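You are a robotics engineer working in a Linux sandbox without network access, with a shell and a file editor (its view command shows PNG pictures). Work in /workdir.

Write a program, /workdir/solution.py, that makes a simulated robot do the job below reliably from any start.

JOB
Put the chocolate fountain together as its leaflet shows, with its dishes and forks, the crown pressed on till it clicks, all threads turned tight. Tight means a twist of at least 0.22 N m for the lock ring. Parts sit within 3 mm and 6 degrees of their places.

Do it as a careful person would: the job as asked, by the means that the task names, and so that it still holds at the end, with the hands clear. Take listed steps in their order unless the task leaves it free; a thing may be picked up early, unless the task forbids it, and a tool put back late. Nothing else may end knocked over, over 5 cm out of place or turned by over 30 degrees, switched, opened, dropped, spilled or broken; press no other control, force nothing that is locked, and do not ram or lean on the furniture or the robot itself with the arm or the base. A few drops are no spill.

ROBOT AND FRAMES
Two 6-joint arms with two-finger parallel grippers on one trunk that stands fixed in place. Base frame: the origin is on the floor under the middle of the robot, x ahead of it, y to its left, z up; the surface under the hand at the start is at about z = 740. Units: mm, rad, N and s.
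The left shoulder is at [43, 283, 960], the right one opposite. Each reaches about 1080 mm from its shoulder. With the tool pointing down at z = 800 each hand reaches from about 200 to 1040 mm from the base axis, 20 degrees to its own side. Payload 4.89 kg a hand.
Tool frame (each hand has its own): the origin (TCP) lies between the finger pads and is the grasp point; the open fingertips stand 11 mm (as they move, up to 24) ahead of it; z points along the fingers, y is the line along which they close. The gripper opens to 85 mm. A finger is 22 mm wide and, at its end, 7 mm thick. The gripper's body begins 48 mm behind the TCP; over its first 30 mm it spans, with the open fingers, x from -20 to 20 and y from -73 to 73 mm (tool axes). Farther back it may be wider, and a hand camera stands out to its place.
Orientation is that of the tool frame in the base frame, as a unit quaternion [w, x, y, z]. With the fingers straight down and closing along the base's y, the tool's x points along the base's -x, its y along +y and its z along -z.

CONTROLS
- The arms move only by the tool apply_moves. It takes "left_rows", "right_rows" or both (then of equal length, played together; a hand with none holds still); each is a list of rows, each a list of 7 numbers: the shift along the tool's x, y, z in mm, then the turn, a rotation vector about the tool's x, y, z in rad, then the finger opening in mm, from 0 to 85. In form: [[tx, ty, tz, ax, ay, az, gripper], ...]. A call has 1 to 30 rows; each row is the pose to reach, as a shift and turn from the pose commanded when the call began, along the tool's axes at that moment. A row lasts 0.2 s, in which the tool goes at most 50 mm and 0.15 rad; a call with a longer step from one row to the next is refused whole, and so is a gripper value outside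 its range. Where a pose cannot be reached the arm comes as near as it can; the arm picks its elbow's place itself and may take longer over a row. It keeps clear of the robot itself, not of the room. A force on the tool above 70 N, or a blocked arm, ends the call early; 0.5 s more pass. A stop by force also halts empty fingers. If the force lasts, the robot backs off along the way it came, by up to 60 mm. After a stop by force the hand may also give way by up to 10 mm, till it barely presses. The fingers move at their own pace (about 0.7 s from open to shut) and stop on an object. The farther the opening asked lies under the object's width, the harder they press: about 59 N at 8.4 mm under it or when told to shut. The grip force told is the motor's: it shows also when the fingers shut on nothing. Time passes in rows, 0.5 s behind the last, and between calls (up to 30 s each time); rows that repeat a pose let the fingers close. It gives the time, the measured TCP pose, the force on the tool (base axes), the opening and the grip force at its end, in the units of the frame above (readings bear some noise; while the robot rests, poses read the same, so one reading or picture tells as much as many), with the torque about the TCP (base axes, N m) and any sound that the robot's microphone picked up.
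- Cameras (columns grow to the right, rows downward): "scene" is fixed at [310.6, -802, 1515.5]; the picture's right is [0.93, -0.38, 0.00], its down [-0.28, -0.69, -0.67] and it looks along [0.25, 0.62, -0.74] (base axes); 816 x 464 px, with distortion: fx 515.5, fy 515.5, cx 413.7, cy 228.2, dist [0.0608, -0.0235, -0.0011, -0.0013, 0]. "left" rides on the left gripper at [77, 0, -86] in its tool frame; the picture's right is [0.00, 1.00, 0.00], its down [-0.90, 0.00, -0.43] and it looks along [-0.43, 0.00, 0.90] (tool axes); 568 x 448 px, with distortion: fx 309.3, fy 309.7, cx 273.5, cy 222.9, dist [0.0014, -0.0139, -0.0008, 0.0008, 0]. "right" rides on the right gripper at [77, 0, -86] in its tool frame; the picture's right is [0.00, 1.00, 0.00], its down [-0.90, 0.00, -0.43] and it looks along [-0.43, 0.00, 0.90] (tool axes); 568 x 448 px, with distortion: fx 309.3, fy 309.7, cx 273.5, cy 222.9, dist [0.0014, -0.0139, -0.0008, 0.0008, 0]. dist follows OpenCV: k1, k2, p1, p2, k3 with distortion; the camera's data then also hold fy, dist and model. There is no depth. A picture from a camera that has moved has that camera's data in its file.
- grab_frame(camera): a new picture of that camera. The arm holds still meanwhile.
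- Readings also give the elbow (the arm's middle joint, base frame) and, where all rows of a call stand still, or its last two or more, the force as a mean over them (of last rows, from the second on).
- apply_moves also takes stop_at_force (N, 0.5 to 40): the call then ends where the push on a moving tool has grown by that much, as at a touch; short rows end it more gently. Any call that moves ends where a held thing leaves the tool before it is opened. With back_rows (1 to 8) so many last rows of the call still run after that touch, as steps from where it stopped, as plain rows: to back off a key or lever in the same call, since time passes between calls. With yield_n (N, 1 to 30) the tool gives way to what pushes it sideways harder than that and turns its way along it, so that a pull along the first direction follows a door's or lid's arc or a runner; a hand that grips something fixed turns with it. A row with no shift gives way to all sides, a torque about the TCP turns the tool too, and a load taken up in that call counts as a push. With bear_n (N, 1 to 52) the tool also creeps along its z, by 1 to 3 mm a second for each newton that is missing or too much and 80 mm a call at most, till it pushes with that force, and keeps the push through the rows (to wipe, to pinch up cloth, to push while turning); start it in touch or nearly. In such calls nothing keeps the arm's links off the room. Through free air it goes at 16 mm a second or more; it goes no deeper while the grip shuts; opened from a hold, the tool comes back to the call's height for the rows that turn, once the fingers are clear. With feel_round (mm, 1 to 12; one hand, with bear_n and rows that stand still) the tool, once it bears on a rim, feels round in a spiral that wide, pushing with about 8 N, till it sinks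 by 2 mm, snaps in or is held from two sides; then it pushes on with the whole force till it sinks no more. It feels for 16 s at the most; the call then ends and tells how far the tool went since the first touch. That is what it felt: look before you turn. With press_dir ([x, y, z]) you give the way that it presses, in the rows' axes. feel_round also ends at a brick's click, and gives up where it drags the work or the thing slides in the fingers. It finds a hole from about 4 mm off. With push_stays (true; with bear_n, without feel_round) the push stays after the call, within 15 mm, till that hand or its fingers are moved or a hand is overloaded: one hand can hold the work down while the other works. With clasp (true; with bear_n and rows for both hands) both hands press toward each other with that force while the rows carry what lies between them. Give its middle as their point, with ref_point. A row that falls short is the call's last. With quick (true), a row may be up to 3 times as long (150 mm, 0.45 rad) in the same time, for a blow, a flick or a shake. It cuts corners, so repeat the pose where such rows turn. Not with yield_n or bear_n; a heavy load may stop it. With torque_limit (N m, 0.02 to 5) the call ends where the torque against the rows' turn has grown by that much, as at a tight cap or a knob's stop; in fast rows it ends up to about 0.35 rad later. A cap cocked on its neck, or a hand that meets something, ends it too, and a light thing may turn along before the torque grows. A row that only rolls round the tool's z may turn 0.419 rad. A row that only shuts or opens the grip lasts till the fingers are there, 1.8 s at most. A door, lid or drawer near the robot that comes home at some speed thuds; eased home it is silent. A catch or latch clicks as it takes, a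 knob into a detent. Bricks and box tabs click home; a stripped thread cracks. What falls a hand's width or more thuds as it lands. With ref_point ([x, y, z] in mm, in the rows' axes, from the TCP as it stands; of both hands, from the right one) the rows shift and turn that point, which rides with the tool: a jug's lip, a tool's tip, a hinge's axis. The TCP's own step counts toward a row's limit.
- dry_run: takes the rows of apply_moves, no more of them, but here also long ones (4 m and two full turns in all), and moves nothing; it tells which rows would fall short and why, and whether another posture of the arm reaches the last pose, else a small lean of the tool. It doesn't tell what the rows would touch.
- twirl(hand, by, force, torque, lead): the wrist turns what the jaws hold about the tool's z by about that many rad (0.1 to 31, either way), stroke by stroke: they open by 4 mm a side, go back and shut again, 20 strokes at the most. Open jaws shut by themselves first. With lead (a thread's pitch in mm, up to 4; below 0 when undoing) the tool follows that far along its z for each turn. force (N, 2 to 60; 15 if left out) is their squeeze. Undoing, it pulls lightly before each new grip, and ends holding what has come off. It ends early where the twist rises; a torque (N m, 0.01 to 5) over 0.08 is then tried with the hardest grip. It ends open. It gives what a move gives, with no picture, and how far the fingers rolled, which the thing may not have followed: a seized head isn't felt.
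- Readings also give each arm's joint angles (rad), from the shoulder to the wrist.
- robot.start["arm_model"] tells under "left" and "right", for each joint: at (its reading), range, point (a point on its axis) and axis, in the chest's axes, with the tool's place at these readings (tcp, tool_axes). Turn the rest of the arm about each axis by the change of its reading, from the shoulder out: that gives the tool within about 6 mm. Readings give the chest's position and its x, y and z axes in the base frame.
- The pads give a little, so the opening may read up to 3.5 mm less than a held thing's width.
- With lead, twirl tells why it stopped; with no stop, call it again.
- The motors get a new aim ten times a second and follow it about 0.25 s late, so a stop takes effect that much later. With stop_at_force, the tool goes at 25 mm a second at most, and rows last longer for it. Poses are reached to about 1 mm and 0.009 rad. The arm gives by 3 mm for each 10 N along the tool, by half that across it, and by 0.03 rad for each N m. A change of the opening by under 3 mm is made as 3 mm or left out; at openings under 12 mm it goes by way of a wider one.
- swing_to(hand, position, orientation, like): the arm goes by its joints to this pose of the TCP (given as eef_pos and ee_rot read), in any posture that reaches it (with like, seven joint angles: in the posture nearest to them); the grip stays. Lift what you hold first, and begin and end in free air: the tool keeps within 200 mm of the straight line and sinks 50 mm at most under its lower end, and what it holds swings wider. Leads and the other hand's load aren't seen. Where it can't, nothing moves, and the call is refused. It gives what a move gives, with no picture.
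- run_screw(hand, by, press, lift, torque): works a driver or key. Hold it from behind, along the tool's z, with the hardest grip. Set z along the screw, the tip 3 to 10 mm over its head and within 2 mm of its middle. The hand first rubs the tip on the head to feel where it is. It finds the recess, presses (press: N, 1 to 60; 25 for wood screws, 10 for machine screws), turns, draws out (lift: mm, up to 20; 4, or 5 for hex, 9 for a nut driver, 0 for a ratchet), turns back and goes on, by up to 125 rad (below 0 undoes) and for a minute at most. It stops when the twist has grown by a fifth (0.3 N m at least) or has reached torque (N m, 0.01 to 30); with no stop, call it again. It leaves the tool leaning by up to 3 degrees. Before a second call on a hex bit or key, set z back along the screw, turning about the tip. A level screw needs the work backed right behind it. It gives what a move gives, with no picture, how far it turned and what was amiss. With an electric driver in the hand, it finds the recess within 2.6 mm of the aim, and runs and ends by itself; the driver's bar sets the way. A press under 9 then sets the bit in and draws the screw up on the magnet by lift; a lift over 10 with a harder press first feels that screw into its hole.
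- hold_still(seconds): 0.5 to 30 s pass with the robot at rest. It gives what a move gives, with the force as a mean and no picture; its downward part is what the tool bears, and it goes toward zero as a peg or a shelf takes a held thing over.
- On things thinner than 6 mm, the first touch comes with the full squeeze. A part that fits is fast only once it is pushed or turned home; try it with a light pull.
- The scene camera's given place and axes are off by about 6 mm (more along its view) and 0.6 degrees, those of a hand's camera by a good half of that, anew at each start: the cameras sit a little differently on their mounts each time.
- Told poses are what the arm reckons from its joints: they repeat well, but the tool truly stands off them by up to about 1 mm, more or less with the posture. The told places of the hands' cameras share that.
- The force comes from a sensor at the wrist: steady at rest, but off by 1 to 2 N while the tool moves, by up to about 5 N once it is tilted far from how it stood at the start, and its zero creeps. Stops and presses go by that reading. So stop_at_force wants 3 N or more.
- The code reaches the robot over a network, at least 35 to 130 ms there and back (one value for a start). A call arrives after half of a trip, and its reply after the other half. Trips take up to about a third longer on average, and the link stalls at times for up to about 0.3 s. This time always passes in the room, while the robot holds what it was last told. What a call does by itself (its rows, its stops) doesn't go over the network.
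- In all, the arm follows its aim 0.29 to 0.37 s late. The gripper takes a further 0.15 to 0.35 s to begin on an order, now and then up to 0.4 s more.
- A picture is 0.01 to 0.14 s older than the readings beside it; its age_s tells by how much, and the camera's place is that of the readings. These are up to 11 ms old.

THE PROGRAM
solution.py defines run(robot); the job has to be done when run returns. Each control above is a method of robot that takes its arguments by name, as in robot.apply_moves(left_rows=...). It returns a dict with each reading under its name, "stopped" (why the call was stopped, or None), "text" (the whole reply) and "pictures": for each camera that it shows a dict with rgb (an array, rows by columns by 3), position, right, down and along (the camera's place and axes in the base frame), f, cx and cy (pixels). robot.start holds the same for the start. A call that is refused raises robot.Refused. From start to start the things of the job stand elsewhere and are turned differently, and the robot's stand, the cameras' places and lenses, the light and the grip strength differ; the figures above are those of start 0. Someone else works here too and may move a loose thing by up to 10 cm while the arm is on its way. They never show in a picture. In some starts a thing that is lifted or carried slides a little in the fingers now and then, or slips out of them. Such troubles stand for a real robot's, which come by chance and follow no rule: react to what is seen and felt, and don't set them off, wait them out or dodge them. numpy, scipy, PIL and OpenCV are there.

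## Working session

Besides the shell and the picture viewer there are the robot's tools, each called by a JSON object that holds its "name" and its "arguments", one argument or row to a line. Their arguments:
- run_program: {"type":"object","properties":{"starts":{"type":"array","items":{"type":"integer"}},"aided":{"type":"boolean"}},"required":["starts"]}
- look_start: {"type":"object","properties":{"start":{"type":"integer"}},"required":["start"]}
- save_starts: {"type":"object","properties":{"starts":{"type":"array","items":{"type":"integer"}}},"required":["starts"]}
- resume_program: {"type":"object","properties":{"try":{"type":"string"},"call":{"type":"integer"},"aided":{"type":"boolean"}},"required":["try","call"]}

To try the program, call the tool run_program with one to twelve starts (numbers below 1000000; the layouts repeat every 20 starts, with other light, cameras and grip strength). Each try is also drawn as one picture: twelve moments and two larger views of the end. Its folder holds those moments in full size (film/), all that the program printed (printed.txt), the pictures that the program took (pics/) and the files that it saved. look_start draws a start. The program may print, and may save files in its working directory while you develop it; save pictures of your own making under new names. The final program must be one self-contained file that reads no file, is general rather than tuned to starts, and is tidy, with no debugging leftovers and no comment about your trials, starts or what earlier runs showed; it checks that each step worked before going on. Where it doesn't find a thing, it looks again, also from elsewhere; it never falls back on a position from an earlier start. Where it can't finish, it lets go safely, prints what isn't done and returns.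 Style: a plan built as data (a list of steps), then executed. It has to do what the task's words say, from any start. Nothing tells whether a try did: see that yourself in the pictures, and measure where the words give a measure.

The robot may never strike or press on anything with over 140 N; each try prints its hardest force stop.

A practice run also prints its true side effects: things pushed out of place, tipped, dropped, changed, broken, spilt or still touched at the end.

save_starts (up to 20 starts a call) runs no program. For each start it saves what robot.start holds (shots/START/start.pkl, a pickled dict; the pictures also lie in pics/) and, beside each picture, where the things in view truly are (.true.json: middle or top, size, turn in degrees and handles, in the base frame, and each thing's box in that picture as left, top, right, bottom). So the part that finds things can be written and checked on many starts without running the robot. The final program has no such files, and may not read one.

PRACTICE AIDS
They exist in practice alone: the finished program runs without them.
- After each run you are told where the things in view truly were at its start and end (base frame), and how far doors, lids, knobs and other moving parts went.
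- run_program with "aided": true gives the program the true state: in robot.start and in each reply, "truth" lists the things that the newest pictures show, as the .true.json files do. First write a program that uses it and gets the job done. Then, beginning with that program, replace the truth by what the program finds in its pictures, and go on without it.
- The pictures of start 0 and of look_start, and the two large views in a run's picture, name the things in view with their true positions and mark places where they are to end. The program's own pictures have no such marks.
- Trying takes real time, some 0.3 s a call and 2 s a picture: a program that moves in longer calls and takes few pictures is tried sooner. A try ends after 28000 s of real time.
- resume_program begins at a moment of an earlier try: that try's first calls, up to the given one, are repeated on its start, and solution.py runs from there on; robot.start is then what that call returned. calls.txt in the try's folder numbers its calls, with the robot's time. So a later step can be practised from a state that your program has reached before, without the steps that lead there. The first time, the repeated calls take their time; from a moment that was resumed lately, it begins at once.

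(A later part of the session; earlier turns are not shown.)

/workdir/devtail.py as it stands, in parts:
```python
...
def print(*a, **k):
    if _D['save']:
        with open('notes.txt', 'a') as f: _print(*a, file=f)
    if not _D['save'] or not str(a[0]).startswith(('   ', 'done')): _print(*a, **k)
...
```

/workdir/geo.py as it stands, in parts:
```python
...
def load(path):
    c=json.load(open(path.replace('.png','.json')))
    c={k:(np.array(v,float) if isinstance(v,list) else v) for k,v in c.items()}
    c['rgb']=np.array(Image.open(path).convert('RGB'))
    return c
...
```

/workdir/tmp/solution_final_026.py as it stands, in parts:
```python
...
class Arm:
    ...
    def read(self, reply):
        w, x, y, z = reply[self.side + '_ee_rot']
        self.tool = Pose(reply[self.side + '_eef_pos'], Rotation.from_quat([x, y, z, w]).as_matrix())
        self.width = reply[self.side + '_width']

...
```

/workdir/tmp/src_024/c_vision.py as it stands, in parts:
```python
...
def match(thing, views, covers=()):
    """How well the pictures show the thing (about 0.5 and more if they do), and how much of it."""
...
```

```bash
cd /workdir; cat src/d_arm.py; cat ed.py
```

```text
# ---------------------------------------------------------------- the arms

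class Setback(Exception):
    """Something went otherwise than planned; the step has to look anew (round place) and try again."""

    def __init__(self, message, place=None):
        super().__init__(message)
        self.place = place


class Impasse(Exception):
    """The job can't go on."""


def gripper_balls(opening):
    """The hand as balls (x, y, z, radius) in the tool frame, and how many of them are the pads."""
    groups = []
    for box, half in gripper_boxes(opening):
        radius = half.min()
        grid = [np.linspace(radius - h, h - radius, int(np.ceil((h - radius) / radius - 0.2)) + 1) for h in half]
        centres = box.outer(list(itertools.product(*grid)))
        groups.append(np.c_[centres, np.full(len(centres), radius)])
    housing = [(0, 0, z, 42) for z in range(-120, -300, -30)]
    camera = [(82, 0, -97, 26), (50, 0, -105, 22), (-42, 0, -100, 24)]
    return np.vstack(groups + [housing, camera]), sum(map(len, groups[:4]))


def attitude_angles(R):
    """Yaw, pitch and roll of tool axes; the inverse of attitude."""
    flipped = R @ attitude(0)
    yaw = np.arctan2(flipped[1, 0] - flipped[0, 1], flipped[0, 0] + flipped[1, 1])
    swing = turn_vector(turn(-UP * yaw) @ flipped)
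    return np.array([yaw, -swing[1], swing[0]])


def between(start, goal, step, twist=0.14):
    """Poses on the straight way from start (left out) to goal."""
    shift, swing = goal.p - start.p, turn_vector(goal.R @ start.R.T)
    count = max(1, int(np.ceil(max(length(shift) / step, length(swing) / twist))))
    return [Pose(start.p + shift * k / count, turn(swing * k / count) @ start.R) for k in range(1, count + 1)]


class Arm:
    """One arm with its gripper and camera."""

    def __init__(self, robot, side):
        self.robot, self.side, self.sign = robot, side, 1 if side == 'left' else -1
        self.shoulder = np.array(robot.start['chest position']) + [60, 420 * self.sign, 0]
        self.home = Pose([420, 520 * self.sign, 1100], attitude(0))
        self.opening = 85.0
        self.held = None  # the Thing in the fingers, its pose in the tool frame
        self.clicked = False  # whether a snap was heard since the last grasp
        self.retreat = None  # the pose to go back to while the hand is among things
        self.read(robot.start)
        self.aim, self.readings = self.tool, 3
        self.mount = Mount(self.tool.inverse() @ told_pose(robot.start['pictures'][side]))

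    def read(self, reply):
        w, x, y, z = reply[self.side + '_ee_rot']
        self.tool = Pose(reply[self.side + '_eef_pos'], Rotation.from_quat([x, y, z, w]).as_matrix())
        self.width = reply[self.side + '_width']

    def follow(self, reply, aim):
        """Keeps track of the commanded pose, from which the rows count; aim is None if it is unknown."""
        self.read(reply)
        known = aim is not None and length(self.tool.p - aim.p) < 3
        aim = aim or self.aim
        self.readings = self.readings + 1 if known else 1
        swing = turn_vector(self.tool.R @ aim.R.T)
        share = 1 if length(swing) > 0.02 else min(1 / self.readings, 0.2)
        self.aim = Pose(aim.p + (self.tool.p - aim.p) / self.readings, turn(swing * share) @ aim.R)

    def play(self, poses, **options):
        """Moves through the poses; tells whether the call was stopped by a touch or by a slide."""
        for first in range(0, len(poses), 30):
            batch = poses[first:first + 30]
            steps = [self.aim.inverse() @ pose for pose in batch]
            rows = np.array([[*step.p, *turn_vector(step.R), self.opening] for step in steps])
            reply = self.robot.apply_moves(**{self.side + '_rows': rows.tolist()}, **options)
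            self.follow(reply, None if reply['stopped'] or 'bear_n' in options else batch[-1])
            self.clicked |= 'snap' in reply['text']
            said(self, reply, options)  #dev
            if self.lost_load():
                source = self.held.source.middle
                raise Setback(f'the {self.held.shape.name} slipped out of the fingers', (source + 2 * self.tool.p) / 3)
            if reply['stopped']:
                if not options and 'left the tool' not in reply['stopped']:
                    raise Setback(f'a move was stopped: {reply["stopped"]}', self.tool.p)
                return True
        return False

    def lost_load(self):
        return self.held and self.width < self.opening + (5 if self.opening else 1.6)

    def glide(self, goal, step=20):
        if all(self.play(between(self.aim, goal, step)) for _ in range(4)):
            raise Setback('the arm keeps being stopped')

    def back_out(self, goal):
        """Leaves a narrow place for the open."""
        self.retreat = goal
        self.glide(goal, step=12)
        self.retreat = None

    def creep(self, goal, force=8):
        """Goes slowly toward goal, till it gets there or touches something."""
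        return self.play(between(self.aim, goal, 4, 0.02), stop_at_force=force)

    def bear_down(self, force, **options):
        self.play([self.aim] * 3, bear_n=force, press_dir=(-UP @ self.aim.R).tolist(), **options)

    def spread(self):
        """Has the fingers open wide during the next move, unless they hold something."""
        self.opening = self.opening if self.held else 85.0

    def set_fingers(self, opening):
        self.opening = float(np.clip(opening, 0, 85))
        self.play([self.aim] * 2)

    def look(self):
        reply = self.robot.grab_frame(camera=self.side)
        view = View(reply['pictures'][self.side], self.width, self.mount)
        note('TOOLDIFF', view.tool.p - self.tool.p) if length(view.tool.p - self.tool.p) > 1.2 else None  #dev
        self.tool = view.tool
        shot(self, view, reply)  #dev
        return view

    def posture(self, places, axes):
        """For tool poses: the arm's spare reach, its last joint's angle, and balls round its links."""
        along = axes[:, :, 2]
        wrist = places - 242 * along
        out = wrist - self.shoulder
        heading = np.arctan2(out[:, 1], out[:, 0]) + self.sign * np.arcsin(134 / np.maximum(length(out[:, :2]), 135))
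        side = np.c_[-np.sin(heading), np.cos(heading), 0 * heading]
        ahead = unit(np.cross(along, side))
        bend = wrist - 100 * ahead
        forearm_end = bend + 134 * self.sign * side
        span = forearm_end - self.shoulder
        stretch = np.clip(length(span), 100, 816)[:, None]
        part = (stretch ** 2 + 425 ** 2 - 392 ** 2) / (2 * stretch)
        elbow = self.shoulder + unit(span) * part + np.cross(unit(span), side) * np.sqrt(425 ** 2 - part ** 2)
        spare = np.min([812 - length(span), length(out[:, :2]) - 260, np.minimum(bend, wrist)[:, 0] - 90,
                        (0.92 - np.abs((along * side).sum(1))) * 400], 0)
        roll = np.arctan2((ahead * axes[:, :, 1]).sum(1), -(ahead * axes[:, :, 0]).sum(1))
        links = [(bend - 25 * ahead, wrist, 4), (forearm_end + 25 * self.sign * side, bend, 5),
                 (elbow, forearm_end, 10)]
        return spare, roll, np.concatenate([np.linspace(a, b, n, axis=1) for a, b, n in links], 1)

    def balls(self, poses, opening, load=None):
        """For tool poses: centres and radii of balls round hand, load and arm, pads first; and posture."""
        hand, pads = gripper_balls(opening)
        if load:
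            hull = load.pose.outer(load.shape.hull[::max(1, len(load.shape.hull) // 150)])
            hand = np.vstack([hand, np.c_[hull, np.zeros(len(hull))]])
        places, axes = np.array([pose.p for pose in poses]), np.array([pose.R for pose in poses])
        spare, roll, links = self.posture(places, axes)
        centres = np.concatenate([places[:, None] + hand[:, :3] @ axes.transpose(0, 2, 1), links], 1)
        return centres, np.r_[hand[:, 3], np.full(links.shape[1], 47.0)], pads, spare, roll


# ---------------------------------------------------------------- choosing poses and ways

ROLL_LIMIT = 2.9
AMPLE = FAR - 12


class Plane:
    """Everything beyond a plane, as an obstacle: the table top or the wall."""

    def __init__(self, normal, offset):
        self.normal, self.offset = np.array(normal, float), offset

    def distance(self, points):
        return points @ self.normal - self.offset


def gaps(obstacle, centres, radii):
    """The free room between each ball and an obstacle, up to AMPLE. Large balls are probed near their skin."""
    distance, large = obstacle.distance(centres), radii > 12
    probes = np.vstack([np.eye(3), -np.eye(3)]) * (radii[large] - 12)[:, None, None]
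    room = np.where(distance < FAR - 1, distance - radii, AMPLE)
    skin = obstacle.distance(centres[..., large, None, :] + probes).min(-1) - 12
    room[..., large] = np.minimum(room[..., large], skin)
    return np.minimum(room, AMPLE)


def crowding(room, scale):
    """A cost that is 1 in touch and nil with ample room."""
    return np.exp(-room / scale) - np.exp(-AMPLE / scale)


def strain(arm, poses, rise, opening, obstacles, target=None, load=None):
    """How ill each pose, and the way straight down to it from rise above, suits the arm.

    Under 1 is easy; inf is out of reach or in collision. The pads may come close to the target.
    """
    cost = np.array([0.0 if pose.axis[2] < -0.38 else np.inf for pose in poses])
    for lift in sorted({rise, min(rise, 15), *np.arange(0, rise, 30)}, reverse=True):
        live = np.flatnonzero(np.isfinite(cost))
        if not len(live):
            break
        centres, radii, pads, spare, roll = arm.balls([poses[i] + UP * lift for i in live], opening, load)
        here = np.where((spare > 0) & (np.abs(roll) < ROLL_LIMIT), 2 * np.exp(-np.abs(spare) / 25)
                        + np.exp((np.abs(roll) - ROLL_LIMIT) * 4) + 0.03 * np.abs(roll), np.inf)
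        able = np.isfinite(here)
        for obstacle in obstacles:
            room = gaps(obstacle, centres[able], radii)
            tips, rest = room[:, :pads].min(1), room[:, pads:].min(1)
            if obstacle is target:
                here[able] += 10 * crowding(rest, 2.5) + 10 * crowding(tips, 1)
            elif isinstance(obstacle, Cloud):
                here[able] += 10 * crowding(np.minimum(tips, rest), 8)
            else:
                here[able] += np.where(rest > 1, 10 * crowding(rest, 7), np.inf)
                if not isinstance(obstacle, Plane):
                    here[able] += np.where(tips > 0, 5 * crowding(tips, 2.5), np.inf)
        cost[live] = np.maximum(cost[live], here)
    return cost


def route(start, goal, stops, swing):
    """Poses from start by way of the stops to goal; the tool turns between the first and last stop."""
    places = np.array([start.p, *stops, goal.p])
    legs = length(np.diff(places[1:-1], axis=0)) + 1
    shares = np.r_[0, 0, np.cumsum(legs) / legs.sum(), 1]
    angles, poses = attitude_angles(start.R), []
    for a, b, low, high in zip(places, places[1:], shares, shares[1:]):
        count = int(np.ceil(max(length(b - a) / 35, np.abs(swing).sum() * (high - low) / 0.14)))
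        poses += [Pose(a + (b - a) * k, attitude(*(angles + swing * (low + (high - low) * k))))
                  for k in np.arange(1, count + 1) / max(count, 1)]
    return poses or [goal]


def find_way(arm, goal, obstacles, margin=22):
    """The shortest of some simple ways to goal that keeps the margin, else the one with most room."""
    def room(poses):
        centres, radii, _, spare, roll = arm.balls(poses, arm.width, arm.held)
        if spare.min() < least_spare or np.abs(np.diff(roll)).max(initial=0) > 1:
            return np.full(len(obstacles), -np.inf)
        return np.array([gaps(obstacle, centres, radii).min() for obstacle in obstacles])

    start = arm.aim
    least_spare = min(0, arm.balls([start, goal], arm.width)[3].min() - 1)
    wanted = np.minimum(margin, np.minimum(room([start]), room([goal])) - 1.5)
    short = attitude_angles(goal.R) - attitude_angles(start.R)
    short[0] = wrap(short[0])
    swings = [short, short - [np.copysign(2 * np.pi, short[0]), 0, 0]]
    ways = []
    for top in max(start.p[2], goal.p[2]) + np.array([0, 40, 80, 130, 190, 260]):
        for z0, z1 in itertools.product({start.p[2], top}, {goal.p[2], top}):
            first, last = np.r_[start.p[:2], z0], np.r_[goal.p[:2], z1]
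            ways.append([first, last])
            ways += [[first, np.r_[(first + last)[:2] / 2 + 130 * np.array([np.cos(a), np.sin(a)]), top], last]
                     for a in circle(6)]
    ways.sort(key=lambda stops: length(np.diff([start.p, *stops, goal.p], axis=0)).sum() + 60 * len(stops))
    best = (-np.inf, None)
    for stops, swing in itertools.product(ways, swings):
        poses = route(start, goal, stops, swing)
        free = room([start] + poses)
        best = max(best, (free[free < wanted].min(initial=margin), poses), key=lambda entry: entry[0])
        if best[0] >= margin:
            break
    note('way', round(best[0], 1), len(best[1] or [])) if best[0] < 20 else None  #dev
    if best[0] < 4:
        raise Setback('there is no free way for the arm')
    return best[1]


def pinch(point, yaw, pitch, depth, width):
    """The tool pose whose pads, shut to width, lie round a point and reach depth below it."""
    slope, side = np.tan(abs(pitch)) + 1e-6, 1 if pitch >= 0 else -1
    behind = depth * slope
    ahead = min(depth / slope, 22 / np.cos(pitch) - behind)
    corner = point - UP * depth - side * (ahead - behind) / 2 * np.array([np.cos(yaw), np.sin(yaw), 0])
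    R = attitude(yaw, pitch)
    return Pose(corner - R @ [11 * side, 0, fingertip(width)], R)


def grips(thing):
    """Ways to take a part, as (cost, tool poses); the poses of a way differ by a turn about its axis.

    A part that lies is best taken with the hand leant halfway toward its top, the camera uppermost.
    """
    part, pose = thing.shape, thing.pose
    low, high = part.band
    if pose.lean > 0.6 and part is not BASIN:
        holds, yaws = [(0, (low + high) / 2), (2, part.height / 2)], [pose.heading]
        if pose.lean > 2.7:
            holds, yaws = [(0, part.height / 3)], pose.heading + circle(24)
        elif part in (AUGER, TOWER):
            holds.append((2.5, 18))
        for (cost, height), flip, back in itertools.product(holds, (0, 1), (0.785, 0.6, 0.95, 0.3, 1.15, 0, -0.4)):
            point = pose.outer(UP * height)
            depth = min(point[2] - TABLE - 1.2, 9)
            yield cost + 2 * abs(back - 0.785) + 2 * flip, [
                pinch(point, yaw + flip * np.pi, back if flip else -back, depth, part.width) for yaw in yaws]
        return
    if part is BASIN:
        tools = []
        for side in (-1, 1):
            R = attitude(0, 0, -0.4 * side)
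            tools.append((0, Pose(np.array([0, 66 * side, low]) - R[:, 2] * fingertip(part.width), R)))
    else:
        point, depth = UP * (low + high) / 2, (high - low) / 2
        tools = [(1.5 * abs(pitch) + 0.3 * (pitch < 0), pinch(point, 0, pitch, depth, part.width))
                 for pitch in (0, 0.25, 0.45, 0.6, 0.75, 0.9, 1.05, -0.3, -0.55, -0.75, -0.95)]
    upright = Pose(pose.p, righting(pose.axis).T)
    for cost, tool in tools:
        yield cost, [upright @ Pose(R=turn(UP * yaw)) @ tool for yaw in circle(24)]


def righting(axis):
    """The least turn that sets an axis upright."""
    return turn(unit(np.cross(axis + [1e-6, 0, 0], UP)) * np.arccos(np.clip(axis[2], -1, 1)))


def clamped(thing, tool):
    """The thing as a load in the tool frame, where the pads push it as they shut on it."""
    pose = tool.inverse() @ thing.pose
    if thing.shape is not BASIN:
        spot = UP * pose.inner([0, 0, 12])[2]
        R = turn(np.cross(pose.axis, unit(pose.axis * [1, 0, 1]))) @ pose.R
        pose = Pose(pose.outer(spot) * [1, 0, 1] - R @ spot, R)
    return Thing(thing.shape, pose, thing)


def span(load):
    """How wide a load is between the pads."""
    part = load.shape
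    x, y, z = load.pose.outer(part.hull).T
    covered = (np.abs(x) < 11) & (np.abs(z - fingertip(part.width) + 19) < 19)
    return 2 * np.abs(y[covered]).max() if part is not BASIN and covered.any() else part.width


def carrying(tool, load, place, spin=0.0, tilt=0.0):
    """The pose, turned by spin from the nearest to tool, that holds the load upright with its foot at place.

    With tilt, the load leans by that much, to the side that brings the fingers down.
    """
    R = turn(UP * spin) @ righting(tool.R @ load.pose.axis) @ tool.R
    R = turn(unit(np.cross(UP, R[:, 2])) * tilt) @ R
    return Pose(place - R @ load.pose.p, R)


def sub(f,a,b):
    f='/workdir/src/'+f; s=open(f).read(); assert s.count(a)==1,(f,s.count(a),a); open(f,'w').write(s.replace(a,b))
def between(f,a,z,b):
    "replace from a up to (not including) z"
    f='/workdir/src/'+f; s=open(f).read(); assert s.count(a)==1,(f,s.count(a),a); i=s.index(a); j=s.index(z,i+1) if z else len(s); open(f,'w').write(s[:i]+b+s[j:])
```

```bash
cd /workdir; sed -n 300,400p src/e_job.py; diff <(python3 - <<'E'
import glob
s=''.join(open(f).read() for f in sorted(glob.glob('/workdir/src/*.py')))
print(''.join(l for l in s.splitlines(True) if not l.rstrip().endswith('#dev')),end='')
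E
) tmp/solution_final_026.py
```

```text
        top = thing.pose.outer(thing.shape.hull)[:, 2].max()
        return top + 30 - tool.outer([(x, y, 24) for x in (-11, 11) for y in (-20, 20)])[:, 2].min()

    def easiest(self, arm, load, tools, rise, costs):
        """Of some tool poses for setting down a load, the cost and the pose of the best."""
        obstacles = [obstacle for obstacle in self.obstacles(arm) if obstacle is not load.source]
        costs = costs + strain(arm, tools, rise, self.gape(load), obstacles)
        return costs.min(), tools[costs.argmin()]

    def onto_seat(self, arm, tool, load, seat):
        """The best way to set a load on its seat."""
        tools = [carrying(tool, load, self.place_of(seat), spin) for spin in circle(24)]
        return self.easiest(arm, load, tools, seat.entry + 25, 0.05 * np.abs(wrap(circle(24))))

    def onto_table(self, arm, tool, load):
        """The best way to set a load on a free spot of the table, in its usual rest or the next to it."""
        spots = lattice(np.arange(self.corners[0, 0] + 100, 800, 25), range(-500, 400, 25), [TABLE]).reshape(-1, 3)
        others = [self.clutter.tree.data, *(t.pose.outer(t.shape.hull) for t in self.things if t is not load.source)]
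        room = cKDTree(np.vstack(others) * [1, 1, 0] + UP * TABLE).query(spots)[0]
        spot = spots[np.argmax(np.minimum(room, 140) - 0.1 * length(spots - [600, 250 * arm.sign, TABLE]))]
        tools, costs = [], []
        for (rank, tilt), spin in itertools.product(enumerate(load.shape.tilts[:2]), circle(12)):
            trial = carrying(tool, load, spot, spin, tilt)
            pose = trial @ load.pose
            foot = np.r_[pose.outer(load.shape.middle)[:2], pose.outer(load.shape.hull)[:, 2].min()]
            tools.append(trial + (spot - foot))
            costs.append(2 * rank + 0.5 * (1 - arm.sign * pose.axis[1]))
        return self.easiest(arm, load, tools, 60, costs)

    def choose(self, things, setting, limit=HARD):
        """The best of these things to take and set down so, as (arm, thing, index of the way, of the pose)."""
        best = (limit, None)
        for arm, thing in itertools.product(self.arms, things):
            extra = 0.4 * (length(arm.aim.p - arm.home.p) < 10) + max(0, -arm.sign * thing.middle[1]) / 300
            for way, (cost, tools) in enumerate(grips(thing)):
                if cost + extra >= best[0]:
                    continue
                rise, opening = self.headroom(thing, tools[0]), self.gape(clamped(thing, tools[0]))
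                costs = strain(arm, tools, rise, opening, self.obstacles(arm), target=thing)
                tool, cost = tools[costs.argmin()], cost + extra + costs.min()
                if cost < best[0]:
                    cost += setting(arm, tool, clamped(thing, tool))[0]
                    best = min(best, (cost, (arm, thing, way, costs.argmin())), key=lambda entry: entry[0])
        note('choice', round(best[0], 2), *(best[1] and (best[1][0].side, best[1][1].middle, attitude_angles(list(grips(best[1][1]))[best[1][2]][1][best[1][3]].R)) or ()))  #dev
        return best[1]

    def shove(self, things):
        """Pushes one of these parts, which the fingers can't get round, toward the open, if there is a way to."""
        best = (HARD, None)
        for thing, angle, aside in itertools.product(things, circle(12), (0, -4, 4)):
            line = Pose(thing.pose.outer(thing.shape.mark[1]) * [1, 1, 0], turn(UP * (thing.pose.heading + angle)))
            hull = thing.pose.outer(thing.shape.hull)
            ahead, across, _ = line.inner(hull).T
            first = ahead[np.abs(across - aside) < 12].min(initial=0) - 22
            for arm, yaw in itertools.product(self.arms, (0, np.pi)):
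                others = [obstacle for obstacle in self.obstacles(arm) if obstacle is not thing]
                tools = [line @ Pose([first + step, aside, TABLE + 3 + fingertip(0)], attitude(yaw))
                         for step in range(0, 81, 20)]
                room = [distance_to(others[1:], hull[::5] + line.R[:, 0] * step).min() for step in (20, 45, 70)]
                cost = crowding(min(room) + 3, 1.5) + 2 * crowding(room[-1], 15) - first / 100
                if cost < best[0] and tools[-1].p[0] > self.corners[0, 0] + 100:
                    cost += strain(arm, tools, 0, 0, others).max() + strain(arm, tools[:1], 90, 0, [*others, thing])[0]
                    best = min(best, (cost, (arm, tools[0], tools[-1])), key=lambda entry: entry[0])
        if best[1]:
            arm, start, end = best[1]
            note('shove', round(best[0], 2), arm.side, start.p, end.p)  #dev
            arm.opening = 0.0
            self.travel(arm, start + UP * 90)
            arm.retreat = start + UP * 90
            if not arm.creep(start, 6):
                arm.retreat = None
                arm.creep(end, 8)
            arm.back_out(arm.aim + UP * 90)
            raise Setback(f'the {things[0].shape.name} had to be pushed into the open', end.p)

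    def take(self, seat):
        """Picks up a part for the seat, or at least so that it can be set down better; gives the arm."""
        part = seat.part
        if not any(thing.shape is part for thing in self.loose):
            self.comb([part])
        things = [thing for thing in self.loose if thing.shape is part]
        choice = (self.choose(things, lambda *hold: self.onto_seat(*hold, seat)) or self.choose(things, self.onto_table)
                  or self.shove(things) or self.choose(things, self.onto_table, 2 * HARD))
        if not choice:
            raise Impasse(f'there is no way to take the {part.name}')
        arm, thing, way, index = choice

        def grasp():
            return list(grips(thing))[way][1][index]

        rise = UP * self.headroom(thing, grasp())
        arm.opening = self.gape(clamped(thing, grasp()))
        self.travel(arm, grasp() + rise)
        view = arm.look()
        self.sight(thing, view)
        for other in self.review([view], thing.middle, 160):
            raise Setback(f'the {other.shape.name} is not where it was', thing.middle)
        arm.glide(grasp() + rise - UP * 12)
        arm.retreat = grasp() + rise
        if arm.creep(grasp(), 6) and arm.tool.p[2] - grasp().p[2] > 3:
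            raise Setback(f'the hand met something on its way down to the {part.name}', thing.middle)
1169d1168
< NUDGED = [2, 2, 0, 0, 0, 0.015]  # how the fountain may be off since it was last sighted
1409c1408,1409
<         turns = [Pose(before.p, turn(UP * yaw)) @ Pose(-before.p) for yaw in np.arange(-swivel, swivel + 0.001, 0.015)]
---
>         turns = [before @ Pose(R=turn(UP * yaw)) @ before.inverse()
>                  for yaw in np.arange(-swivel, swivel + 0.001, 0.015)]
1411c1411
<         fit(self.fountain, [view], NUDGED, covers=covers)
---
>         fit(self.fountain, [view], [2, 2, 0, 0, 0, 0.015], covers=covers)
1569,1570c1569,1570
<         def seated(aside=0):
<             off = (arm.tool @ arm.held.pose).p - self.place_of(seat) - aside
---
>         def seated():
>             off = (arm.tool @ arm.held.pose).p - self.place_of(seat)
1582,1607c1582,1584
<         if not arm.creep(tool(-6)) or seated():
<             return seated()
<         if seat.part is FORK:
<             return seated(self.grope(arm, tool(0)))
<         arm.bear_down(10, feel_round=4)
<         arm.creep(arm.aim + UP * (tool(-6).p[2] - arm.aim.p[2]))
<         return seated()
< 
<     @staticmethod
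<     def grope(arm, home):
<         """Feels for the hole of a fork that has stuck above the pose home; gives how far aside it was found.
< 
<         The tip is tried along the line of sight, where the pictures tell least; the ferrule all round.
<         """
<         def height():
<             return arm.tool.p[2] - home.p[2]
< 
<         def try_at(aside):
<             arm.glide(home + aside + UP * (height() + 4))
<             arm.creep(home + aside - UP * 6, 6)
<             return aside
< 
<         found = np.zeros(3)
<         for step in (3, -3, 5.5, -5.5):
<             if height() > 45:
<                 found = try_at(np.cross(home.R[:, 1], UP) * step)
---
>         if arm.creep(tool(-6)) and not seated() and seat.part is not FORK:
>             arm.bear_down(10, feel_round=4)
>             arm.creep(arm.aim + UP * (tool(-6).p[2] - arm.aim.p[2]))
1609,1612c1586,1590
<             if 3 < height() < 20:
<                 try_at(found + turn(UP * angle) @ [1.5, 0, 0])
<         arm.retreat += found
<         return found
---
>             if seat.part is FORK and not seated() and arm.tool.p[2] < tool(20).p[2]:
>                 aside = turn(UP * angle) @ [1.5, 0, 0]
>                 arm.glide(tool(arm.tool.p[2] - tool(0).p[2] + 4) + aside)
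>                 arm.creep(tool(-6) + aside, 6)
>         return seated()
1622,1634c1600,1604
<         """Whether the pictures show the part on its seat, or no more than proud above it.
< 
<         The part is sought where the fingers left it and where it belongs, as it may have settled.
<         """
<         thing, place = self.fitted[seat], self.place_of(seat)
<         covers = [other for other in self.fountain if other is not thing]
<         height = np.clip(thing.pose.p[2] - place[2], 0, proud)
<         found = []
<         for pose in (thing.pose, Pose(place + UP * height, righting(thing.pose.axis) @ thing.pose.R)):
<             guess = Thing(seat.part, pose)
<             fit([guess], views, [1.5, 1.5, 1.5, 0.015, 0.015, 0 if seat.part.round else 0.3], covers=covers)
<             found.append((match(guess, views, covers)[0], guess.pose))
<         quality, pose = max(found, key=lambda entry: entry[0])
---
>         """Whether the pictures show the part on its seat, or no more than proud above it."""
>         thing = Thing(seat.part, self.fitted[seat].pose)
>         covers = [other for other in self.fountain if other is not self.fitted[seat]]
>         fit([thing], views, [1.5, 1.5, 1.5, 0.015, 0.015, 0 if seat.part.round else 0.3], covers=covers)
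>         quality, off = match(thing, views, covers)[0], thing.pose.p - self.place_of(seat)
1636,1638c1606,1607
<             thing.pose = pose
<         off = pose.p - place
<         return quality > SEEN and length(off[:2]) < 4 and -4 < off[2] < proud + 3.5 and pose.lean < 0.1
---
>             self.fitted[seat].pose = thing.pose
>         return quality > SEEN and length(off[:2]) < 4 and -4 < off[2] < proud + 3.5 and thing.pose.lean < 0.1
1642,1647c1611,1614
<         if not self.check(seat, views, proud):
<             views = self.look_round(self.fitted[seat].middle, 260)
<             fit(self.fountain, views, NUDGED)
<             if not self.check(seat, views, proud):
<                 del self.fitted[seat]
<                 raise Setback(f'the {seat.part.name} is not on its seat', self.place_of(seat))
---
>         if not (self.check(seat, views, proud)
>                 or self.check(seat, self.look_round(self.fitted[seat].middle, 260), proud)):
>             del self.fitted[seat]
>             raise Setback(f'the {seat.part.name} is not on its seat', self.place_of(seat))
1783c1750
<     *((f'dish {n} into its well', Job.assemble, Seat(DISH, (*well, 16), entry=75))
---
>     *((f'dish {n} into its well', Job.assemble, Seat(DISH, (*well, 16), entry=12))
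```

```bash
cd /workdir; ls runs | tail; ls runs/029*; tail -30 runs/029*351*/printed.txt 2>/dev/null | cut -c1-220; cat src/a_geometry.py | sed -n 1,120p
```

```text
027_start357
027_start358
027_start359
028_start351
028_start353
028_start354
028_start357
029_start351
029_start353
029_start357
runs/029_start351:
calls.txt
film
film.png
log.pkl
notes.txt
ov020_sight.jpg
ov021_sight.jpg
ov022_load.jpg
ov023_check.jpg
ov024_sight.jpg
ov025_sight.jpg
ov026_load.jpg
ov027_check.jpg
ov028_sight.jpg
ov029_sight.jpg
ov030_load.jpg
ov031_load.jpg
ov032_check.jpg
ov033_sight.jpg
ov034_sight.jpg
ov035_load.jpg
ov036_check.jpg
ov038_check.jpg
ov039_sight.jpg
ov040_sight.jpg
ov041_load.jpg
ov042_check.jpg
ov043_sight.jpg
ov044_sight.jpg
ov045_load.jpg
ov046_check.jpg
ov047_sight.jpg
ov048_sight.jpg
ov049_load.jpg
ov050_check.jpg
ov051_sight.jpg
ov052_sight.jpg
ov053_load.jpg
ov054_load.jpg
ov055_check.jpg
ov056_sight.jpg
ov057_sight.jpg
ov058_load.jpg
ov059_check.jpg
ov060_sight.jpg
ov061_sight.jpg
ov062_load.jpg
ov063_check.jpg
ov065_sight.jpg
ov066_sight.jpg
ov067_load.jpg
ov068_load.jpg
ov069_check.jpg
ov070_sight.jpg
ov071_sight.jpg
ov072_load.jpg
ov073_load.jpg
ov074_check.jpg
ov075_sight.jpg
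ov076_sight.jpg
ov077_load.jpg
ov078_load.jpg
ov079_check.jpg
ov081_check.jpg
ov089_sight.jpg
ov090_sight.jpg
ov091_load.jpg
ov092_load.jpg
ov093_check.jpg
ov096_sight.jpg
ov097_sight.jpg
pics
printed.txt
solution.py

runs/029_start353:
calls.txt
film
film.png
log.pkl
notes.txt
ov017_sight.jpg
ov018_sight.jpg
ov019_load.jpg
ov020_check.jpg
ov021_sight.jpg
ov022_sight.jpg
ov023_load.jpg
ov024_check.jpg
ov025_sight.jpg
ov028_sight.jpg
ov029_sight.jpg
ov030_load.jpg
ov031_check.jpg
ov032_sight.jpg
ov033_sight.jpg
ov034_load.jpg
ov035_check.jpg
ov037_check.jpg
ov038_sight.jpg
ov039_sight.jpg
ov040_load.jpg
ov041_load.jpg
ov042_check.jpg
ov043_sight.jpg
ov044_sight.jpg
ov045_load.jpg
ov046_check.jpg
ov047_sight.jpg
ov048_sight.jpg
ov049_load.jpg
ov050_check.jpg
ov051_sight.jpg
ov052_sight.jpg
ov053_load.jpg
ov054_check.jpg
ov055_sight.jpg
ov056_sight.jpg
ov057_load.jpg
ov058_check.jpg
ov059_sight.jpg
ov060_sight.jpg
ov061_load.jpg
ov062_check.jpg
ov064_sight.jpg
ov065_sight.jpg
ov066_load.jpg
ov067_load.jpg
ov068_load.jpg
ov069_load.jpg
ov072_sight.jpg
ov073_sight.jpg
ov074_load.jpg
ov075_load.jpg
ov076_load.jpg
ov077_load.jpg
ov080_sight.jpg
ov081_sight.jpg
ov082_load.jpg
ov083_load.jpg
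ov084_load.jpg
ov085_load.jpg
ov088_sight.jpg
ov089_sight.jpg
ov090_load.jpg
ov091_load.jpg
ov092_load.jpg
ov093_load.jpg
ov096_sight.jpg
ov097_sight.jpg
ov098_load.jpg
ov099_load.jpg
ov100_load.jpg
ov101_load.jpg
ov104_sight.jpg
ov105_sight.jpg
ov106_load.jpg
ov107_load.jpg
ov108_load.jpg
ov109_load.jpg
ov112_sight.jpg
ov113_sight.jpg
ov114_load.jpg
ov115_load.jpg
ov116_check.jpg
ov117_sight.jpg
ov118_sight.jpg
ov119_load.jpg
ov120_load.jpg
ov121_check.jpg
ov122_sight.jpg
ov123_sight.jpg
ov124_load.jpg
ov125_load.jpg
ov126_load.jpg
ov127_load.jpg
ov128_check.jpg
ov129_sight.jpg
ov130_sight.jpg
ov131_load.jpg
ov132_check.jpg
ov134_check.jpg
pics
printed.txt
solution.py

runs/029_start357:
calls.txt
film
film.png
log.pkl
notes.txt
ov017_sight.jpg
ov018_sight.jpg
ov019_load.jpg
ov020_check.jpg
ov021_sight.jpg
ov022_sight.jpg
ov023_load.jpg
ov024_check.jpg
ov025_sight.jpg
ov026_sight.jpg
ov027_load.jpg
ov028_check.jpg
ov029_sight.jpg
ov030_sight.jpg
ov031_load.jpg
ov032_check.jpg
ov034_check.jpg
ov035_sight.jpg
ov036_sight.jpg
ov037_load.jpg
ov038_check.jpg
ov039_sight.jpg
ov040_sight.jpg
ov041_load.jpg
ov042_check.jpg
ov043_sight.jpg
ov044_sight.jpg
ov045_load.jpg
ov046_check.jpg
ov047_sight.jpg
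ov048_sight.jpg
ov049_load.jpg
ov050_check.jpg
ov051_sight.jpg
ov052_sight.jpg
ov053_load.jpg
ov054_check.jpg
ov055_sight.jpg
ov056_sight.jpg
ov057_load.jpg
ov058_check.jpg
ov060_sight.jpg
ov061_sight.jpg
ov062_load.jpg
ov063_load.jpg
ov064_check.jpg
ov065_sight.jpg
ov066_sight.jpg
ov067_load.jpg
ov068_load.jpg
ov069_check.jpg
ov070_sight.jpg
ov071_sight.jpg
ov072_load.jpg
ov073_load.jpg
ov074_load.jpg
ov075_load.jpg
ov078_sight.jpg
ov079_sight.jpg
ov080_load.jpg
ov081_load.jpg
ov082_load.jpg
ov083_load.jpg
ov086_sight.jpg
ov087_sight.jpg
ov088_load.jpg
ov089_load.jpg
ov090_load.jpg
ov091_load.jpg
ov094_sight.jpg
ov095_sight.jpg
ov096_load.jpg
ov097_load.jpg
ov098_load.jpg
ov099_load.jpg
ov102_sight.jpg
ov103_sight.jpg
ov104_load.jpg
ov105_load.jpg
ov106_load.jpg
ov107_load.jpg
ov110_sight.jpg
ov111_sight.jpg
ov112_load.jpg
ov113_load.jpg
ov114_load.jpg
ov115_load.jpg
ov118_sight.jpg
ov119_sight.jpg
ov120_load.jpg
ov121_load.jpg
ov122_load.jpg
ov123_load.jpg
ov126_sight.jpg
ov127_sight.jpg
ov128_load.jpg
ov129_load.jpg
ov130_load.jpg
ov131_load.jpg
ov134_sight.jpg
ov135_sight.jpg
ov136_load.jpg
ov137_load.jpg
ov138_load.jpg
ov139_load.jpg
ov142_sight.jpg
ov143_sight.jpg
ov144_load.jpg
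ov145_load.jpg
ov146_load.jpg
ov147_load.jpg
pics
printed.txt
solution.py
  the fork is not on its seat
  the arm fell short of its goal
Stopped: row 1 steps farther than a row can; nothing moved. Not done: fork 4 into its holder; all looked over
"""Puts the chocolate fountain together as its leaflet shows.

The parts are found by matching models of their edges to the pictures of the hand cameras, which
are first calibrated on the fountain's base. Grasps and paths are chosen by reach and clearance.
The job itself is the list PLAN at the end of the file. Units: mm, rad, N.
"""
import copy
import itertools
from dataclasses import dataclass

import cv2
import numpy as np
from scipy.spatial import cKDTree
from scipy.spatial.transform import Rotation

TABLE = 740.0
UP = np.array([0.0, 0.0, 1.0])
FAR = 40.0  # distances are only told apart up to this


# ---------------------------------------------------------------- geometry

def turn(vector):
    return Rotation.from_rotvec(vector).as_matrix()


def turn_vector(matrix):
    return Rotation.from_matrix(matrix).as_rotvec()


def length(vectors):
    return np.linalg.norm(vectors, axis=-1)


def unit(vectors):
    return vectors / (length(vectors)[..., None] + 1e-12)


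def wrap(angle):
    return (angle + np.pi) % (2 * np.pi) - np.pi


def attitude(yaw, pitch=0.0, roll=0.0):
    """Tool axes with the fingers down, then leant toward the heading yaw by pitch."""
    return turn(UP * yaw) @ turn([roll, -pitch, 0]) @ np.diag([-1.0, 1.0, -1.0])


class Pose:
    """A frame: its origin p and its axes as the columns of R."""

    def __init__(self, p=(0, 0, 0), R=None):
        self.p = np.array(p, float)
        self.R = np.eye(3) if R is None else R

    def __matmul__(self, other):
        return Pose(self.outer(other.p), self.R @ other.R)

    def __add__(self, shift):
        return Pose(self.p + shift, self.R)

    def __sub__(self, shift):
        return Pose(self.p - shift, self.R)

    @property
    def axis(self):
        return self.R[:, 2]

    @property
    def lean(self):
        return np.arccos(np.clip(self.R[2, 2], -1, 1))

    @property
    def heading(self):
        return np.arctan2(self.R[1, 2], self.R[0, 2])

    def inverse(self):
        return Pose(-self.R.T @ self.p, self.R.T)

    def outer(self, points):
        return np.asarray(points) @ self.R.T + self.p

    def inner(self, points):
        return (np.asarray(points) - self.p) @ self.R


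def outline(radius, core=(0, 0), spacing=3.0):
    """Points round a rounded rectangle (a circle if core is nil), with their outward normals."""
    count = int(np.ceil(max(radius, 5) * np.pi / 2 / spacing))
    angles = (np.arange(4 * count) + 0.5) * np.pi / 2 / count
    normals = [np.c_[np.cos(angles), np.sin(angles)]]
    centres = [np.sign(normals[0]) * core]
    for across, side in itertools.product((0, 1), (-1, 1)):
        count = int(2 * core[1 - across] / spacing)
        normal, along = np.eye(2)[across] * side, np.eye(2)[1 - across]
        steps = ((np.arange(count) + 0.5) * 2 / max(count, 1) - 1)[:, None]
        normals.append(np.tile(normal, (count, 1)))
        centres.append((normal + along * steps) * core)
    return np.vstack(centres) + radius * np.vstack(normals), np.vstack(normals)


def rim(radius, z, at=(0, 0), core=(0, 0), spacing=3.0):
    """A level edge, as rows of point and tangent."""
    points, normals = outline(radius, core, spacing)
    ones = np.ones(len(points))
    return np.c_[points + at, z * ones, -normals[:, 1], normals[:, 0], 0 * ones]


def line(start, end, spacing=3.0):
    """A straight edge, as rows of point and tangent."""
    start, span = np.array(start, float), np.subtract(end, start, dtype=float)
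    count = int(np.ceil(length(span) / spacing))
    points = start + span * (np.arange(count)[:, None] + 0.5) / count
    return np.c_[points, np.tile(unit(span), (count, 1))]


class Solid:
    """An anticlockwise profile [(r, z), ...] swept round the z axis or round a rectangle."""

    CELL = 0.25
```

```bash
cd /workdir; tail -22 runs/029_start351/notes.txt | cut -c1-330; tail -8 runs/029_start351/calls.txt | cut -c1-300; cat devtail.py | head -80
```

```text
    said t=744 [ 484.3 -181.5  938.1] w 12.6 F [2.2, -2.5, 1.6] ['stopped in row 4 (right hand): the force on the tool changed by as much as was asked; ']
    grope [ 2.9 -0.8  0. ] 55.6
    said t=746 [ 479.2 -180.1  937.8] w 12.6 F [1.7, -3.5, 0.5] ['stopped in row 4 (right hand): the force on the tool changed by as much as was asked; ']
    grope [-2.9  0.8 -0. ] 55.3
    said t=748 [ 486.7 -182.4  937.9] w 12.6 F [1.9, -3.4, 0.9] ['stopped in row 4 (right hand): the force on the tool changed by as much as was asked; ']
    grope [ 5.3 -1.4  0. ] 55.4
    said t=754 [ 476.3 -179.   882.2] w 12.6 F [2.0, -3.4, 0.4] ['stopped in row 17 (right hand): the force on the tool changed by as much as was asked; ']
    grope [-5.3  1.4 -0. ] -0.3
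    down [-0.1 -0.1 -0.3] [-5.3  1.4 -0. ]
    check fork [0.17, 0.2] [0.1 1.  1.6] 0.5 | err [16.9 -2.1  1.6] tilt 2 0.5 #93
done: fork 3 into its holder
    found fork 0.29 [ 415.3 -184.7  746.3] 1.57 | err [-0.7  0.3  0.3] tilt 90 90.0
    choice 1.56 left [ 415.3 -184.7  746.3] [ 3.1 -0.8 -0. ]
    sight fork 0.37 [ 1.1 -1.5 -0. ] [(0.37, array([ 1.1, -1.5,  0. ]))] | err [ 0.4 -1.2  0.3] tilt 90 90.0 #96
    sight fork 0.4 [ 0.1 -0.1 -0. ] [(0.4, array([ 0.1, -0.1,  0. ]))] | err [ 0.5 -1.4  0.3] tilt 90 90.0 #97
    grip 12.6 12.6 [ 0.1 -0.1  0. ]
  the arm fell short of its goal
    put down 0.27 [689.1 190.7 766.2] [ 1.  -0.8 -0. ] 1.57
    way 19.7 32
    put down 0.27 [689.1 190.7 766.2] [ 1.  -0.8 -0. ] 1.57
    way 19.7 32
Stopped: row 1 steps farther than a row can; nothing moved. Not done: fork 4 into its holder; all looked over
326 782.8 s grab_frame
327 784.9 s apply_moves
328 786.4 s apply_moves
329 787.8 s apply_moves
330 789.1 s apply_moves
331 790.4 s apply_moves
332 794.2 s apply_moves
333 798.0 s apply_moves


# ======== development aids
import pickle, time as _time
np.set_printoptions(precision=1, suppress=True, linewidth=220, legacy='1.25')
_D = {'truth': None, 'n': 0, 'job': None, 'last': {}, 'clock': 0, 'log': [], 'save': True, 'keep': False}
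_NAMES = {'dish': 'dip dish', 'basin': 'steel basin', 'auger': 'plastic auger', 'tower': 'steel tower', 'crown': 'fountain crown', 'fork': 'dipping fork'}
_print = print
def print(*a, **k):
    if _D['save']:
        with open('notes.txt', 'a') as f: _print(*a, file=f)
    if not _D['save'] or not str(a[0]).startswith(('   ', 'done')): _print(*a, **k)
def watch(job): _D['job'] = job
def said(arm, reply, options):
    _D['clock'] = reply['clock']
    extra = [l[:260] for l in reply['text'].split('\n') if l and not l.startswith(('left', 'right', 'chest', 'clock'))]
    extra = [e.replace("the commanded pose now lies on the row's line, as far along as the tool got", '') for e in extra]
    if extra: print('    said t=%.0f' % reply['clock'], arm.tool.p, 'w', arm.width, 'F', reply[arm.side + '_force'], extra)
def shot(arm, view, reply):
    _D['truth'] = reply.get('truth'); _D['n'] += 1; view.n = _D['n']
    job = _D['job']
    _D['log'].append(dict(n=view.n, side=arm.side, tool=(arm.tool.p, arm.tool.R), width=arm.width, mount=(arm.mount.pose.p, arm.mount.pose.R), truth=_D['truth'],
        held=arm.held and (arm.held.shape.name, arm.held.pose.p, arm.held.pose.R), things=[(getattr(t.shape, 'name', 'base' if t.shape is BASE else 'leaflet'), t.pose.p, t.pose.R) for t in job.things]))
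    pickle.dump(_D['log'], open('log.pkl', 'wb'))
    for thing in job.loose:
        t = _true(thing)
        if t and len([u for u in _D['truth'] if u['name'] == t['name']]) == thing.shape.count and length(thing.middle - t['centre']) > 6 and not getattr(thing, 'told', 0):
            thing.told = 1; print('    TRUTH elsewhere', t['name'], t['centre'], t['tilt'], 'believed', thing.middle, 'pic', view.n, 'tool', arm.tool.p)
def _true(thing):
    name = getattr(thing.shape, 'name', 'fountain base'); name = _NAMES.get(name, name)
    L = [t for t in _D['truth'] or [] if t['name'] == name]
    return min(L, key=lambda t: length(thing.middle - t['centre'])) if L else None
def note(*a, show=None, check=None):
    if check is not None and _true(check):
        t = _true(check); a += ('| err', check.middle - t['centre'], 'tilt', t['tilt'], round(np.degrees(check.pose.lean), 1))
    if show and _D['save']:
        v, things = show; sc = 1.0; im = v.rgb.astype(np.uint8).copy()
        for k, t in enumerate(things):
            for p in v.project(v.edges_of(t, things)[0])[::3]: cv2.circle(im, tuple(np.round(p * 4).astype(int)), 2, (0, 255, 0) if k == 0 else (0, 160, 255), -1, cv2.LINE_AA, 2)
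        cv2.imwrite('ov%03d_%s.jpg' % (v.n, a[0]), im[::-1, ::-1, ::-1]); a += ('#%d' % v.n,)
    print('   ', *a, flush=True)
```

```bash
cd /workdir; cp tmp/solution_final_026.py /tmp/keep026.py; cat > solution.py <<'E'
import numpy as np
def run(robot):
    s=robot.start
    print(s.get('text'))
    for k,v in s.items():
        if k.startswith('left'): print(k,v)
    m=s.get('arm_model')
    if m: print([ (j['at'],j['range']) for j in m['left']['joints']] if 'joints' in m['left'] else m['left'])
E
python3 - <<'E'
import pickle
d=pickle.load(open('/workdir/shots/0/start.pkl','rb'))
print(d['arm_model']['left'])
E
sed -n 318,340p runs/029_start351/calls.txt
```

```text
{'at': [0.12025, 0.25307, 0.0, 1.51268, 1.76558, 1.5708, 0.12025], 'range': [[-2.96706, 2.96706], [-1.65806, 1.95477], [0.0, 0.0], [0.03491, 2.86234], [-1.15192, 4.76475], [-2.96706, 2.96706], [-3.05433, 3.05433]], 'point': [[60.0, 420.0, 0.0], [43.5, 283.0, 0.0], [43.5, 283.0, 0.0], [164.8, 400.3, 411.5], [546.6, 354.2, 335.6], [531.4, 228.1, 335.6], [630.6, 216.1, 235.5]], 'axis': [[0.0, 0.0, -1.0], [0.1199, 0.9928, 0.0], [0.0, 0.0, 0.0], [0.1199, 0.9928, 0.0], [-0.1199, -0.9928, 0.0], [0.9928, -0.1199, -0.0001], [0.0001, -0.0001, 1.0]], 'slides': [False, False, False, False, False, False, False], 'tcp': [630.6, 216.1, 93.5], 'tool_axes': [[-1.0, 0.0, 0.0001], [0.0, 1.0, 0.0001], [-0.0001, 0.0001, -1.0]]}
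318 767.7 s apply_moves
319 767.7 s grab_frame
320 771.7 s apply_moves
321 778.3 s apply_moves
322 779.2 s apply_moves
323 779.2 s grab_frame
324 780.5 s apply_moves
325 782.8 s apply_moves
326 782.8 s grab_frame
327 784.9 s apply_moves
328 786.4 s apply_moves
329 787.8 s apply_moves
330 789.1 s apply_moves
331 790.4 s apply_moves
332 794.2 s apply_moves
333 798.0 s apply_moves
```

{"name": "resume_program", "arguments": {
  "try": "029_start351",
  "call": 329
}}

```text
start 351: the program ran to its end; ended at 788 s after 0 calls; force stops 0; side effects: fountain fork2 is still touched; picture: runs/030_start351/film.png
truly, at the start (base frame, mm): fountain base middle [601.0, -105.0, 794.0], turned -178.0 degrees; dip dish middle [750.0, -604.0, 757.0], turned 176.0 degrees; dip dish middle [474.0, -341.0, 757.0], turned -161.0 degrees; steel basin middle [604.0, 137.0, 756.0], turned -110.0 degrees; plastic auger middle [800.0, 17.0, 797.0], turned -104.0 degrees; steel tower middle [803.0, -128.0, 806.0], turned -119.0 degrees; large tier middle [803.0, 156.0, 757.0], turned 109.0 degrees; medium tier middle [801.0, -270.0, 756.0], turned -84.0 degrees; small tier middle [548.0, -548.0, 755.0], turned 140.0 degrees; dipping fork middle [547.0, -320.0, 746.0], turned 178.0 degrees; dipping fork middle [615.0, -327.0, 746.0], turned -175.0 degrees; dipping fork middle [661.0, -330.0, 746.0], turned -179.0 degrees; dipping fork middle [720.0, -340.0, 746.0], turned 177.0 degrees; lock ring middle [768.0, -475.0, 747.0], turned -17.0 degrees; fountain crown middle [865.0, -471.0, 752.0], turned -33.0 degrees; candle cup middle [578.0, 283.0, 753.0], turned 0.0 degrees
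truly, at the end (base frame, mm): fountain base middle [600.0, -105.0, 794.0], turned -178.0 degrees; dip dish middle [514.0, -39.0, 773.0], turned 176.0 degrees; steel basin middle [600.0, -104.0, 818.0], turned -105.0 degrees; plastic auger middle [600.0, -105.0, 891.0], turned -104.0 degrees; steel tower middle [600.0, -106.0, 885.0], turned -119.0 degrees; large tier middle [600.0, -105.0, 858.0], turned 111.0 degrees; medium tier middle [600.0, -106.0, 889.0], turned -53.0 degrees; small tier middle [600.0, -106.0, 918.0], turned -176.0 degrees; dipping fork middle [696.0, -182.0, 834.0], turned 42.0 degrees; dipping fork middle [416.0, -185.0, 781.0], turned -90.0 degrees; dipping fork middle [490.0, -184.0, 834.0], turned -16.0 degrees; dipping fork middle [695.0, -140.0, 834.0], turned -110.0 degrees; lock ring middle [600.0, -105.0, 812.0], turned 5.0 degrees; fountain crown middle [600.0, -106.0, 953.0], turned -33.0 degrees
clock: 787.8
left_eef_pos: [369.0, -186.1, 800.9]
left_ee_rot: [0.002, 0.924, -0.005, 0.383]
left_force: [0.6, -0.5, -0.5]
left_wrist_torque: [0.07, 0.03, 0.05]
left_width: 12.6
left_finger_force: 31.2
left_joint angles: [1.127, 0.784, 0.0, 1.782, 2.979, 2.26, -2.173]
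left_elbow: [182.0, 146.1, 1261.0]
left hand out of reach, approached as far as the arm can: row 1 (row 1: the arm would meet the other arm; short by 13.0 mm and 0.087 rad)
right_eef_pos: [420.4, -519.9, 1099.9]
right_ee_rot: [-0.001, -0.003, 1.0, 0.001]
right_force: [0.5, 0.1, 0.3]
right_wrist_torque: [0.02, 0.06, -0.02]
right_width: 85.1
right_finger_force: 0.1
right_joint angles: [-0.637, -0.34, 0.0, 1.958, 1.614, 1.569, -0.642]
right_elbow: [-50.0, -330.0, 1361.0]
left joints allow a turn about the tool's z of: [0.873, -5.236]
chest position: [-0.0, 0.1, 960.0]
chest axes: [[1.0, 0.0, 0.0], [0.0, 1.0, 0.0], [0.0, 0.0, 1.0]]
left_eef_pos [369.0, -186.1, 800.9]
left_ee_rot [0.002, 0.924, -0.005, 0.383]
left_force [0.6, -0.5, -0.5]
left_wrist_torque [0.07, 0.03, 0.05]
left_width 12.6
left_finger_force 31.2
left_joint angles [1.127, 0.784, 0.0, 1.782, 2.979, 2.26, -2.173]
left_elbow [182.0, 146.1, 1261.0]
left hand out of reach, approached as far as the arm can row 1 (row 1: the arm would meet the other arm; short by 13.0 mm and 0.087 rad)
left joints allow a turn about the tool's z of [0.873, -5.236]
{'at': [0.24522, 0.12147, 0.0, 1.76732, 1.89159, 1.57254, 0.24504], 'range': [[-2.96706, 2.96706], [-1.65806, 1.95477], [0.0, 0.0], [0.03491, 2.86234], [-1.15192, 4.76475], [-2.96706, 2.96706], [-3.05433, 3.05433]], 'point': [[60.0, 420.0, 0.0], [26.5, 286.1, 0.0], [26.5, 286.1, 0.0], [108.2, 400.7, 421.9], [469.5, 310.3, 299.3], [438.6, 187.1, 299.3], [536.0, 162.9, 199.6]], 'axis': [[0.0, 0.0, -1.0], [0.2427, 0.9701, 0.0], [0.0, 0.0, 0.0], [0.2427, 0.9701, 0.0], [-0.2427, -0.9701, 0.0], [0.9701, -0.2427, 0.0029], [-0.0033, -0.0009, 1.0]], 'slides': [False, False, False, False, False, False, False], 'tcp': [536.4, 163.1, 57.6], 'tool_axes': [[-1.0, 0.0001, -0.0033], [0.0001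, 1.0, 0.0009], [0.0033, 0.0009, -1.0]]}
```

```bash
cd /workdir; python3 - <<'E'
import glob,re,collections,numpy as np
Q=collections.defaultdict(list)
for f in sorted(glob.glob('runs/02[0-9]_*/notes.txt')):
    for l in open(f):
        m=re.match(r'\s+check ([a-z ]+?) (\[[^\]]*\]|[\d.\-]+) \[',l)
        if m:
            q=max(eval(m.group(2))) if m.group(2).startswith('[') else float(m.group(2))
            Q[m.group(1)].append((q,f[5:17]))
for k,v in Q.items():
    v.sort(); q=np.array([a for a,_ in v]); print(k,len(v),np.percentile(q,[5,25,50]).round(2),v[:6])
E
```

```text
dish 23 [0.5  0.55 0.69] [(0.35, '028_start357'), (0.5, '028_start353'), (0.51, '028_start353'), (0.51, '028_start357'), (0.52, '029_start353'), (0.54, '028_start354')]
basin 14 [0.26 0.39 0.43] [(0.25, '028_start353'), (0.27, '028_start353'), (0.36, '028_start353'), (0.39, '028_start353'), (0.4, '028_start351'), (0.4, '029_start351')]
lock ring 14 [0.43 0.45 0.5 ] [(0.42, '028_start354'), (0.44, '029_start353'), (0.45, '028_start357'), (0.45, '029_start351'), (0.46, '029_start357'), (0.48, '028_start351')]
auger 7 [0.33 0.34 0.35] [(0.33, '028_start351'), (0.33, '028_start353'), (0.35, '028_start354'), (0.35, '028_start357'), (0.35, '029_start357'), (0.36, '029_start353')]
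tower 7 [0.43 0.44 0.46] [(0.42, '029_start353'), (0.44, '028_start351'), (0.44, '028_start353'), (0.46, '029_start351'), (0.47, '028_start354'), (0.48, '029_start357')]
large tier 12 [0.56 0.59 0.62] [(0.54, '028_start357'), (0.57, '028_start351'), (0.58, '028_start354'), (0.59, '029_start353'), (0.59, '029_start357'), (0.6, '028_start353')]
medium tier 12 [0.41 0.42 0.46] [(0.4, '028_start351'), (0.41, '028_start354'), (0.41, '029_start351'), (0.42, '028_start353'), (0.43, '029_start357'), (0.45, '028_start357')]
small tier 12 [0.37 0.39 0.4 ] [(0.36, '028_start351'), (0.37, '028_start357'), (0.38, '029_start351'), (0.39, '029_start353'), (0.4, '028_start354'), (0.4, '029_start357')]
crown 12 [0.44 0.51 0.55] [(0.41, '028_start353'), (0.47, '028_start354'), (0.5, '029_start353'), (0.51, '028_start357'), (0.52, '028_start351'), (0.55, '028_start351')]
fork 47 [0.27 0.45 0.5 ] [(0.13, '029_start351'), (0.2, '029_start351'), (0.22, '029_start351'), (0.38, '028_start354'), (0.39, '028_start351'), (0.4, '028_start351')]
```

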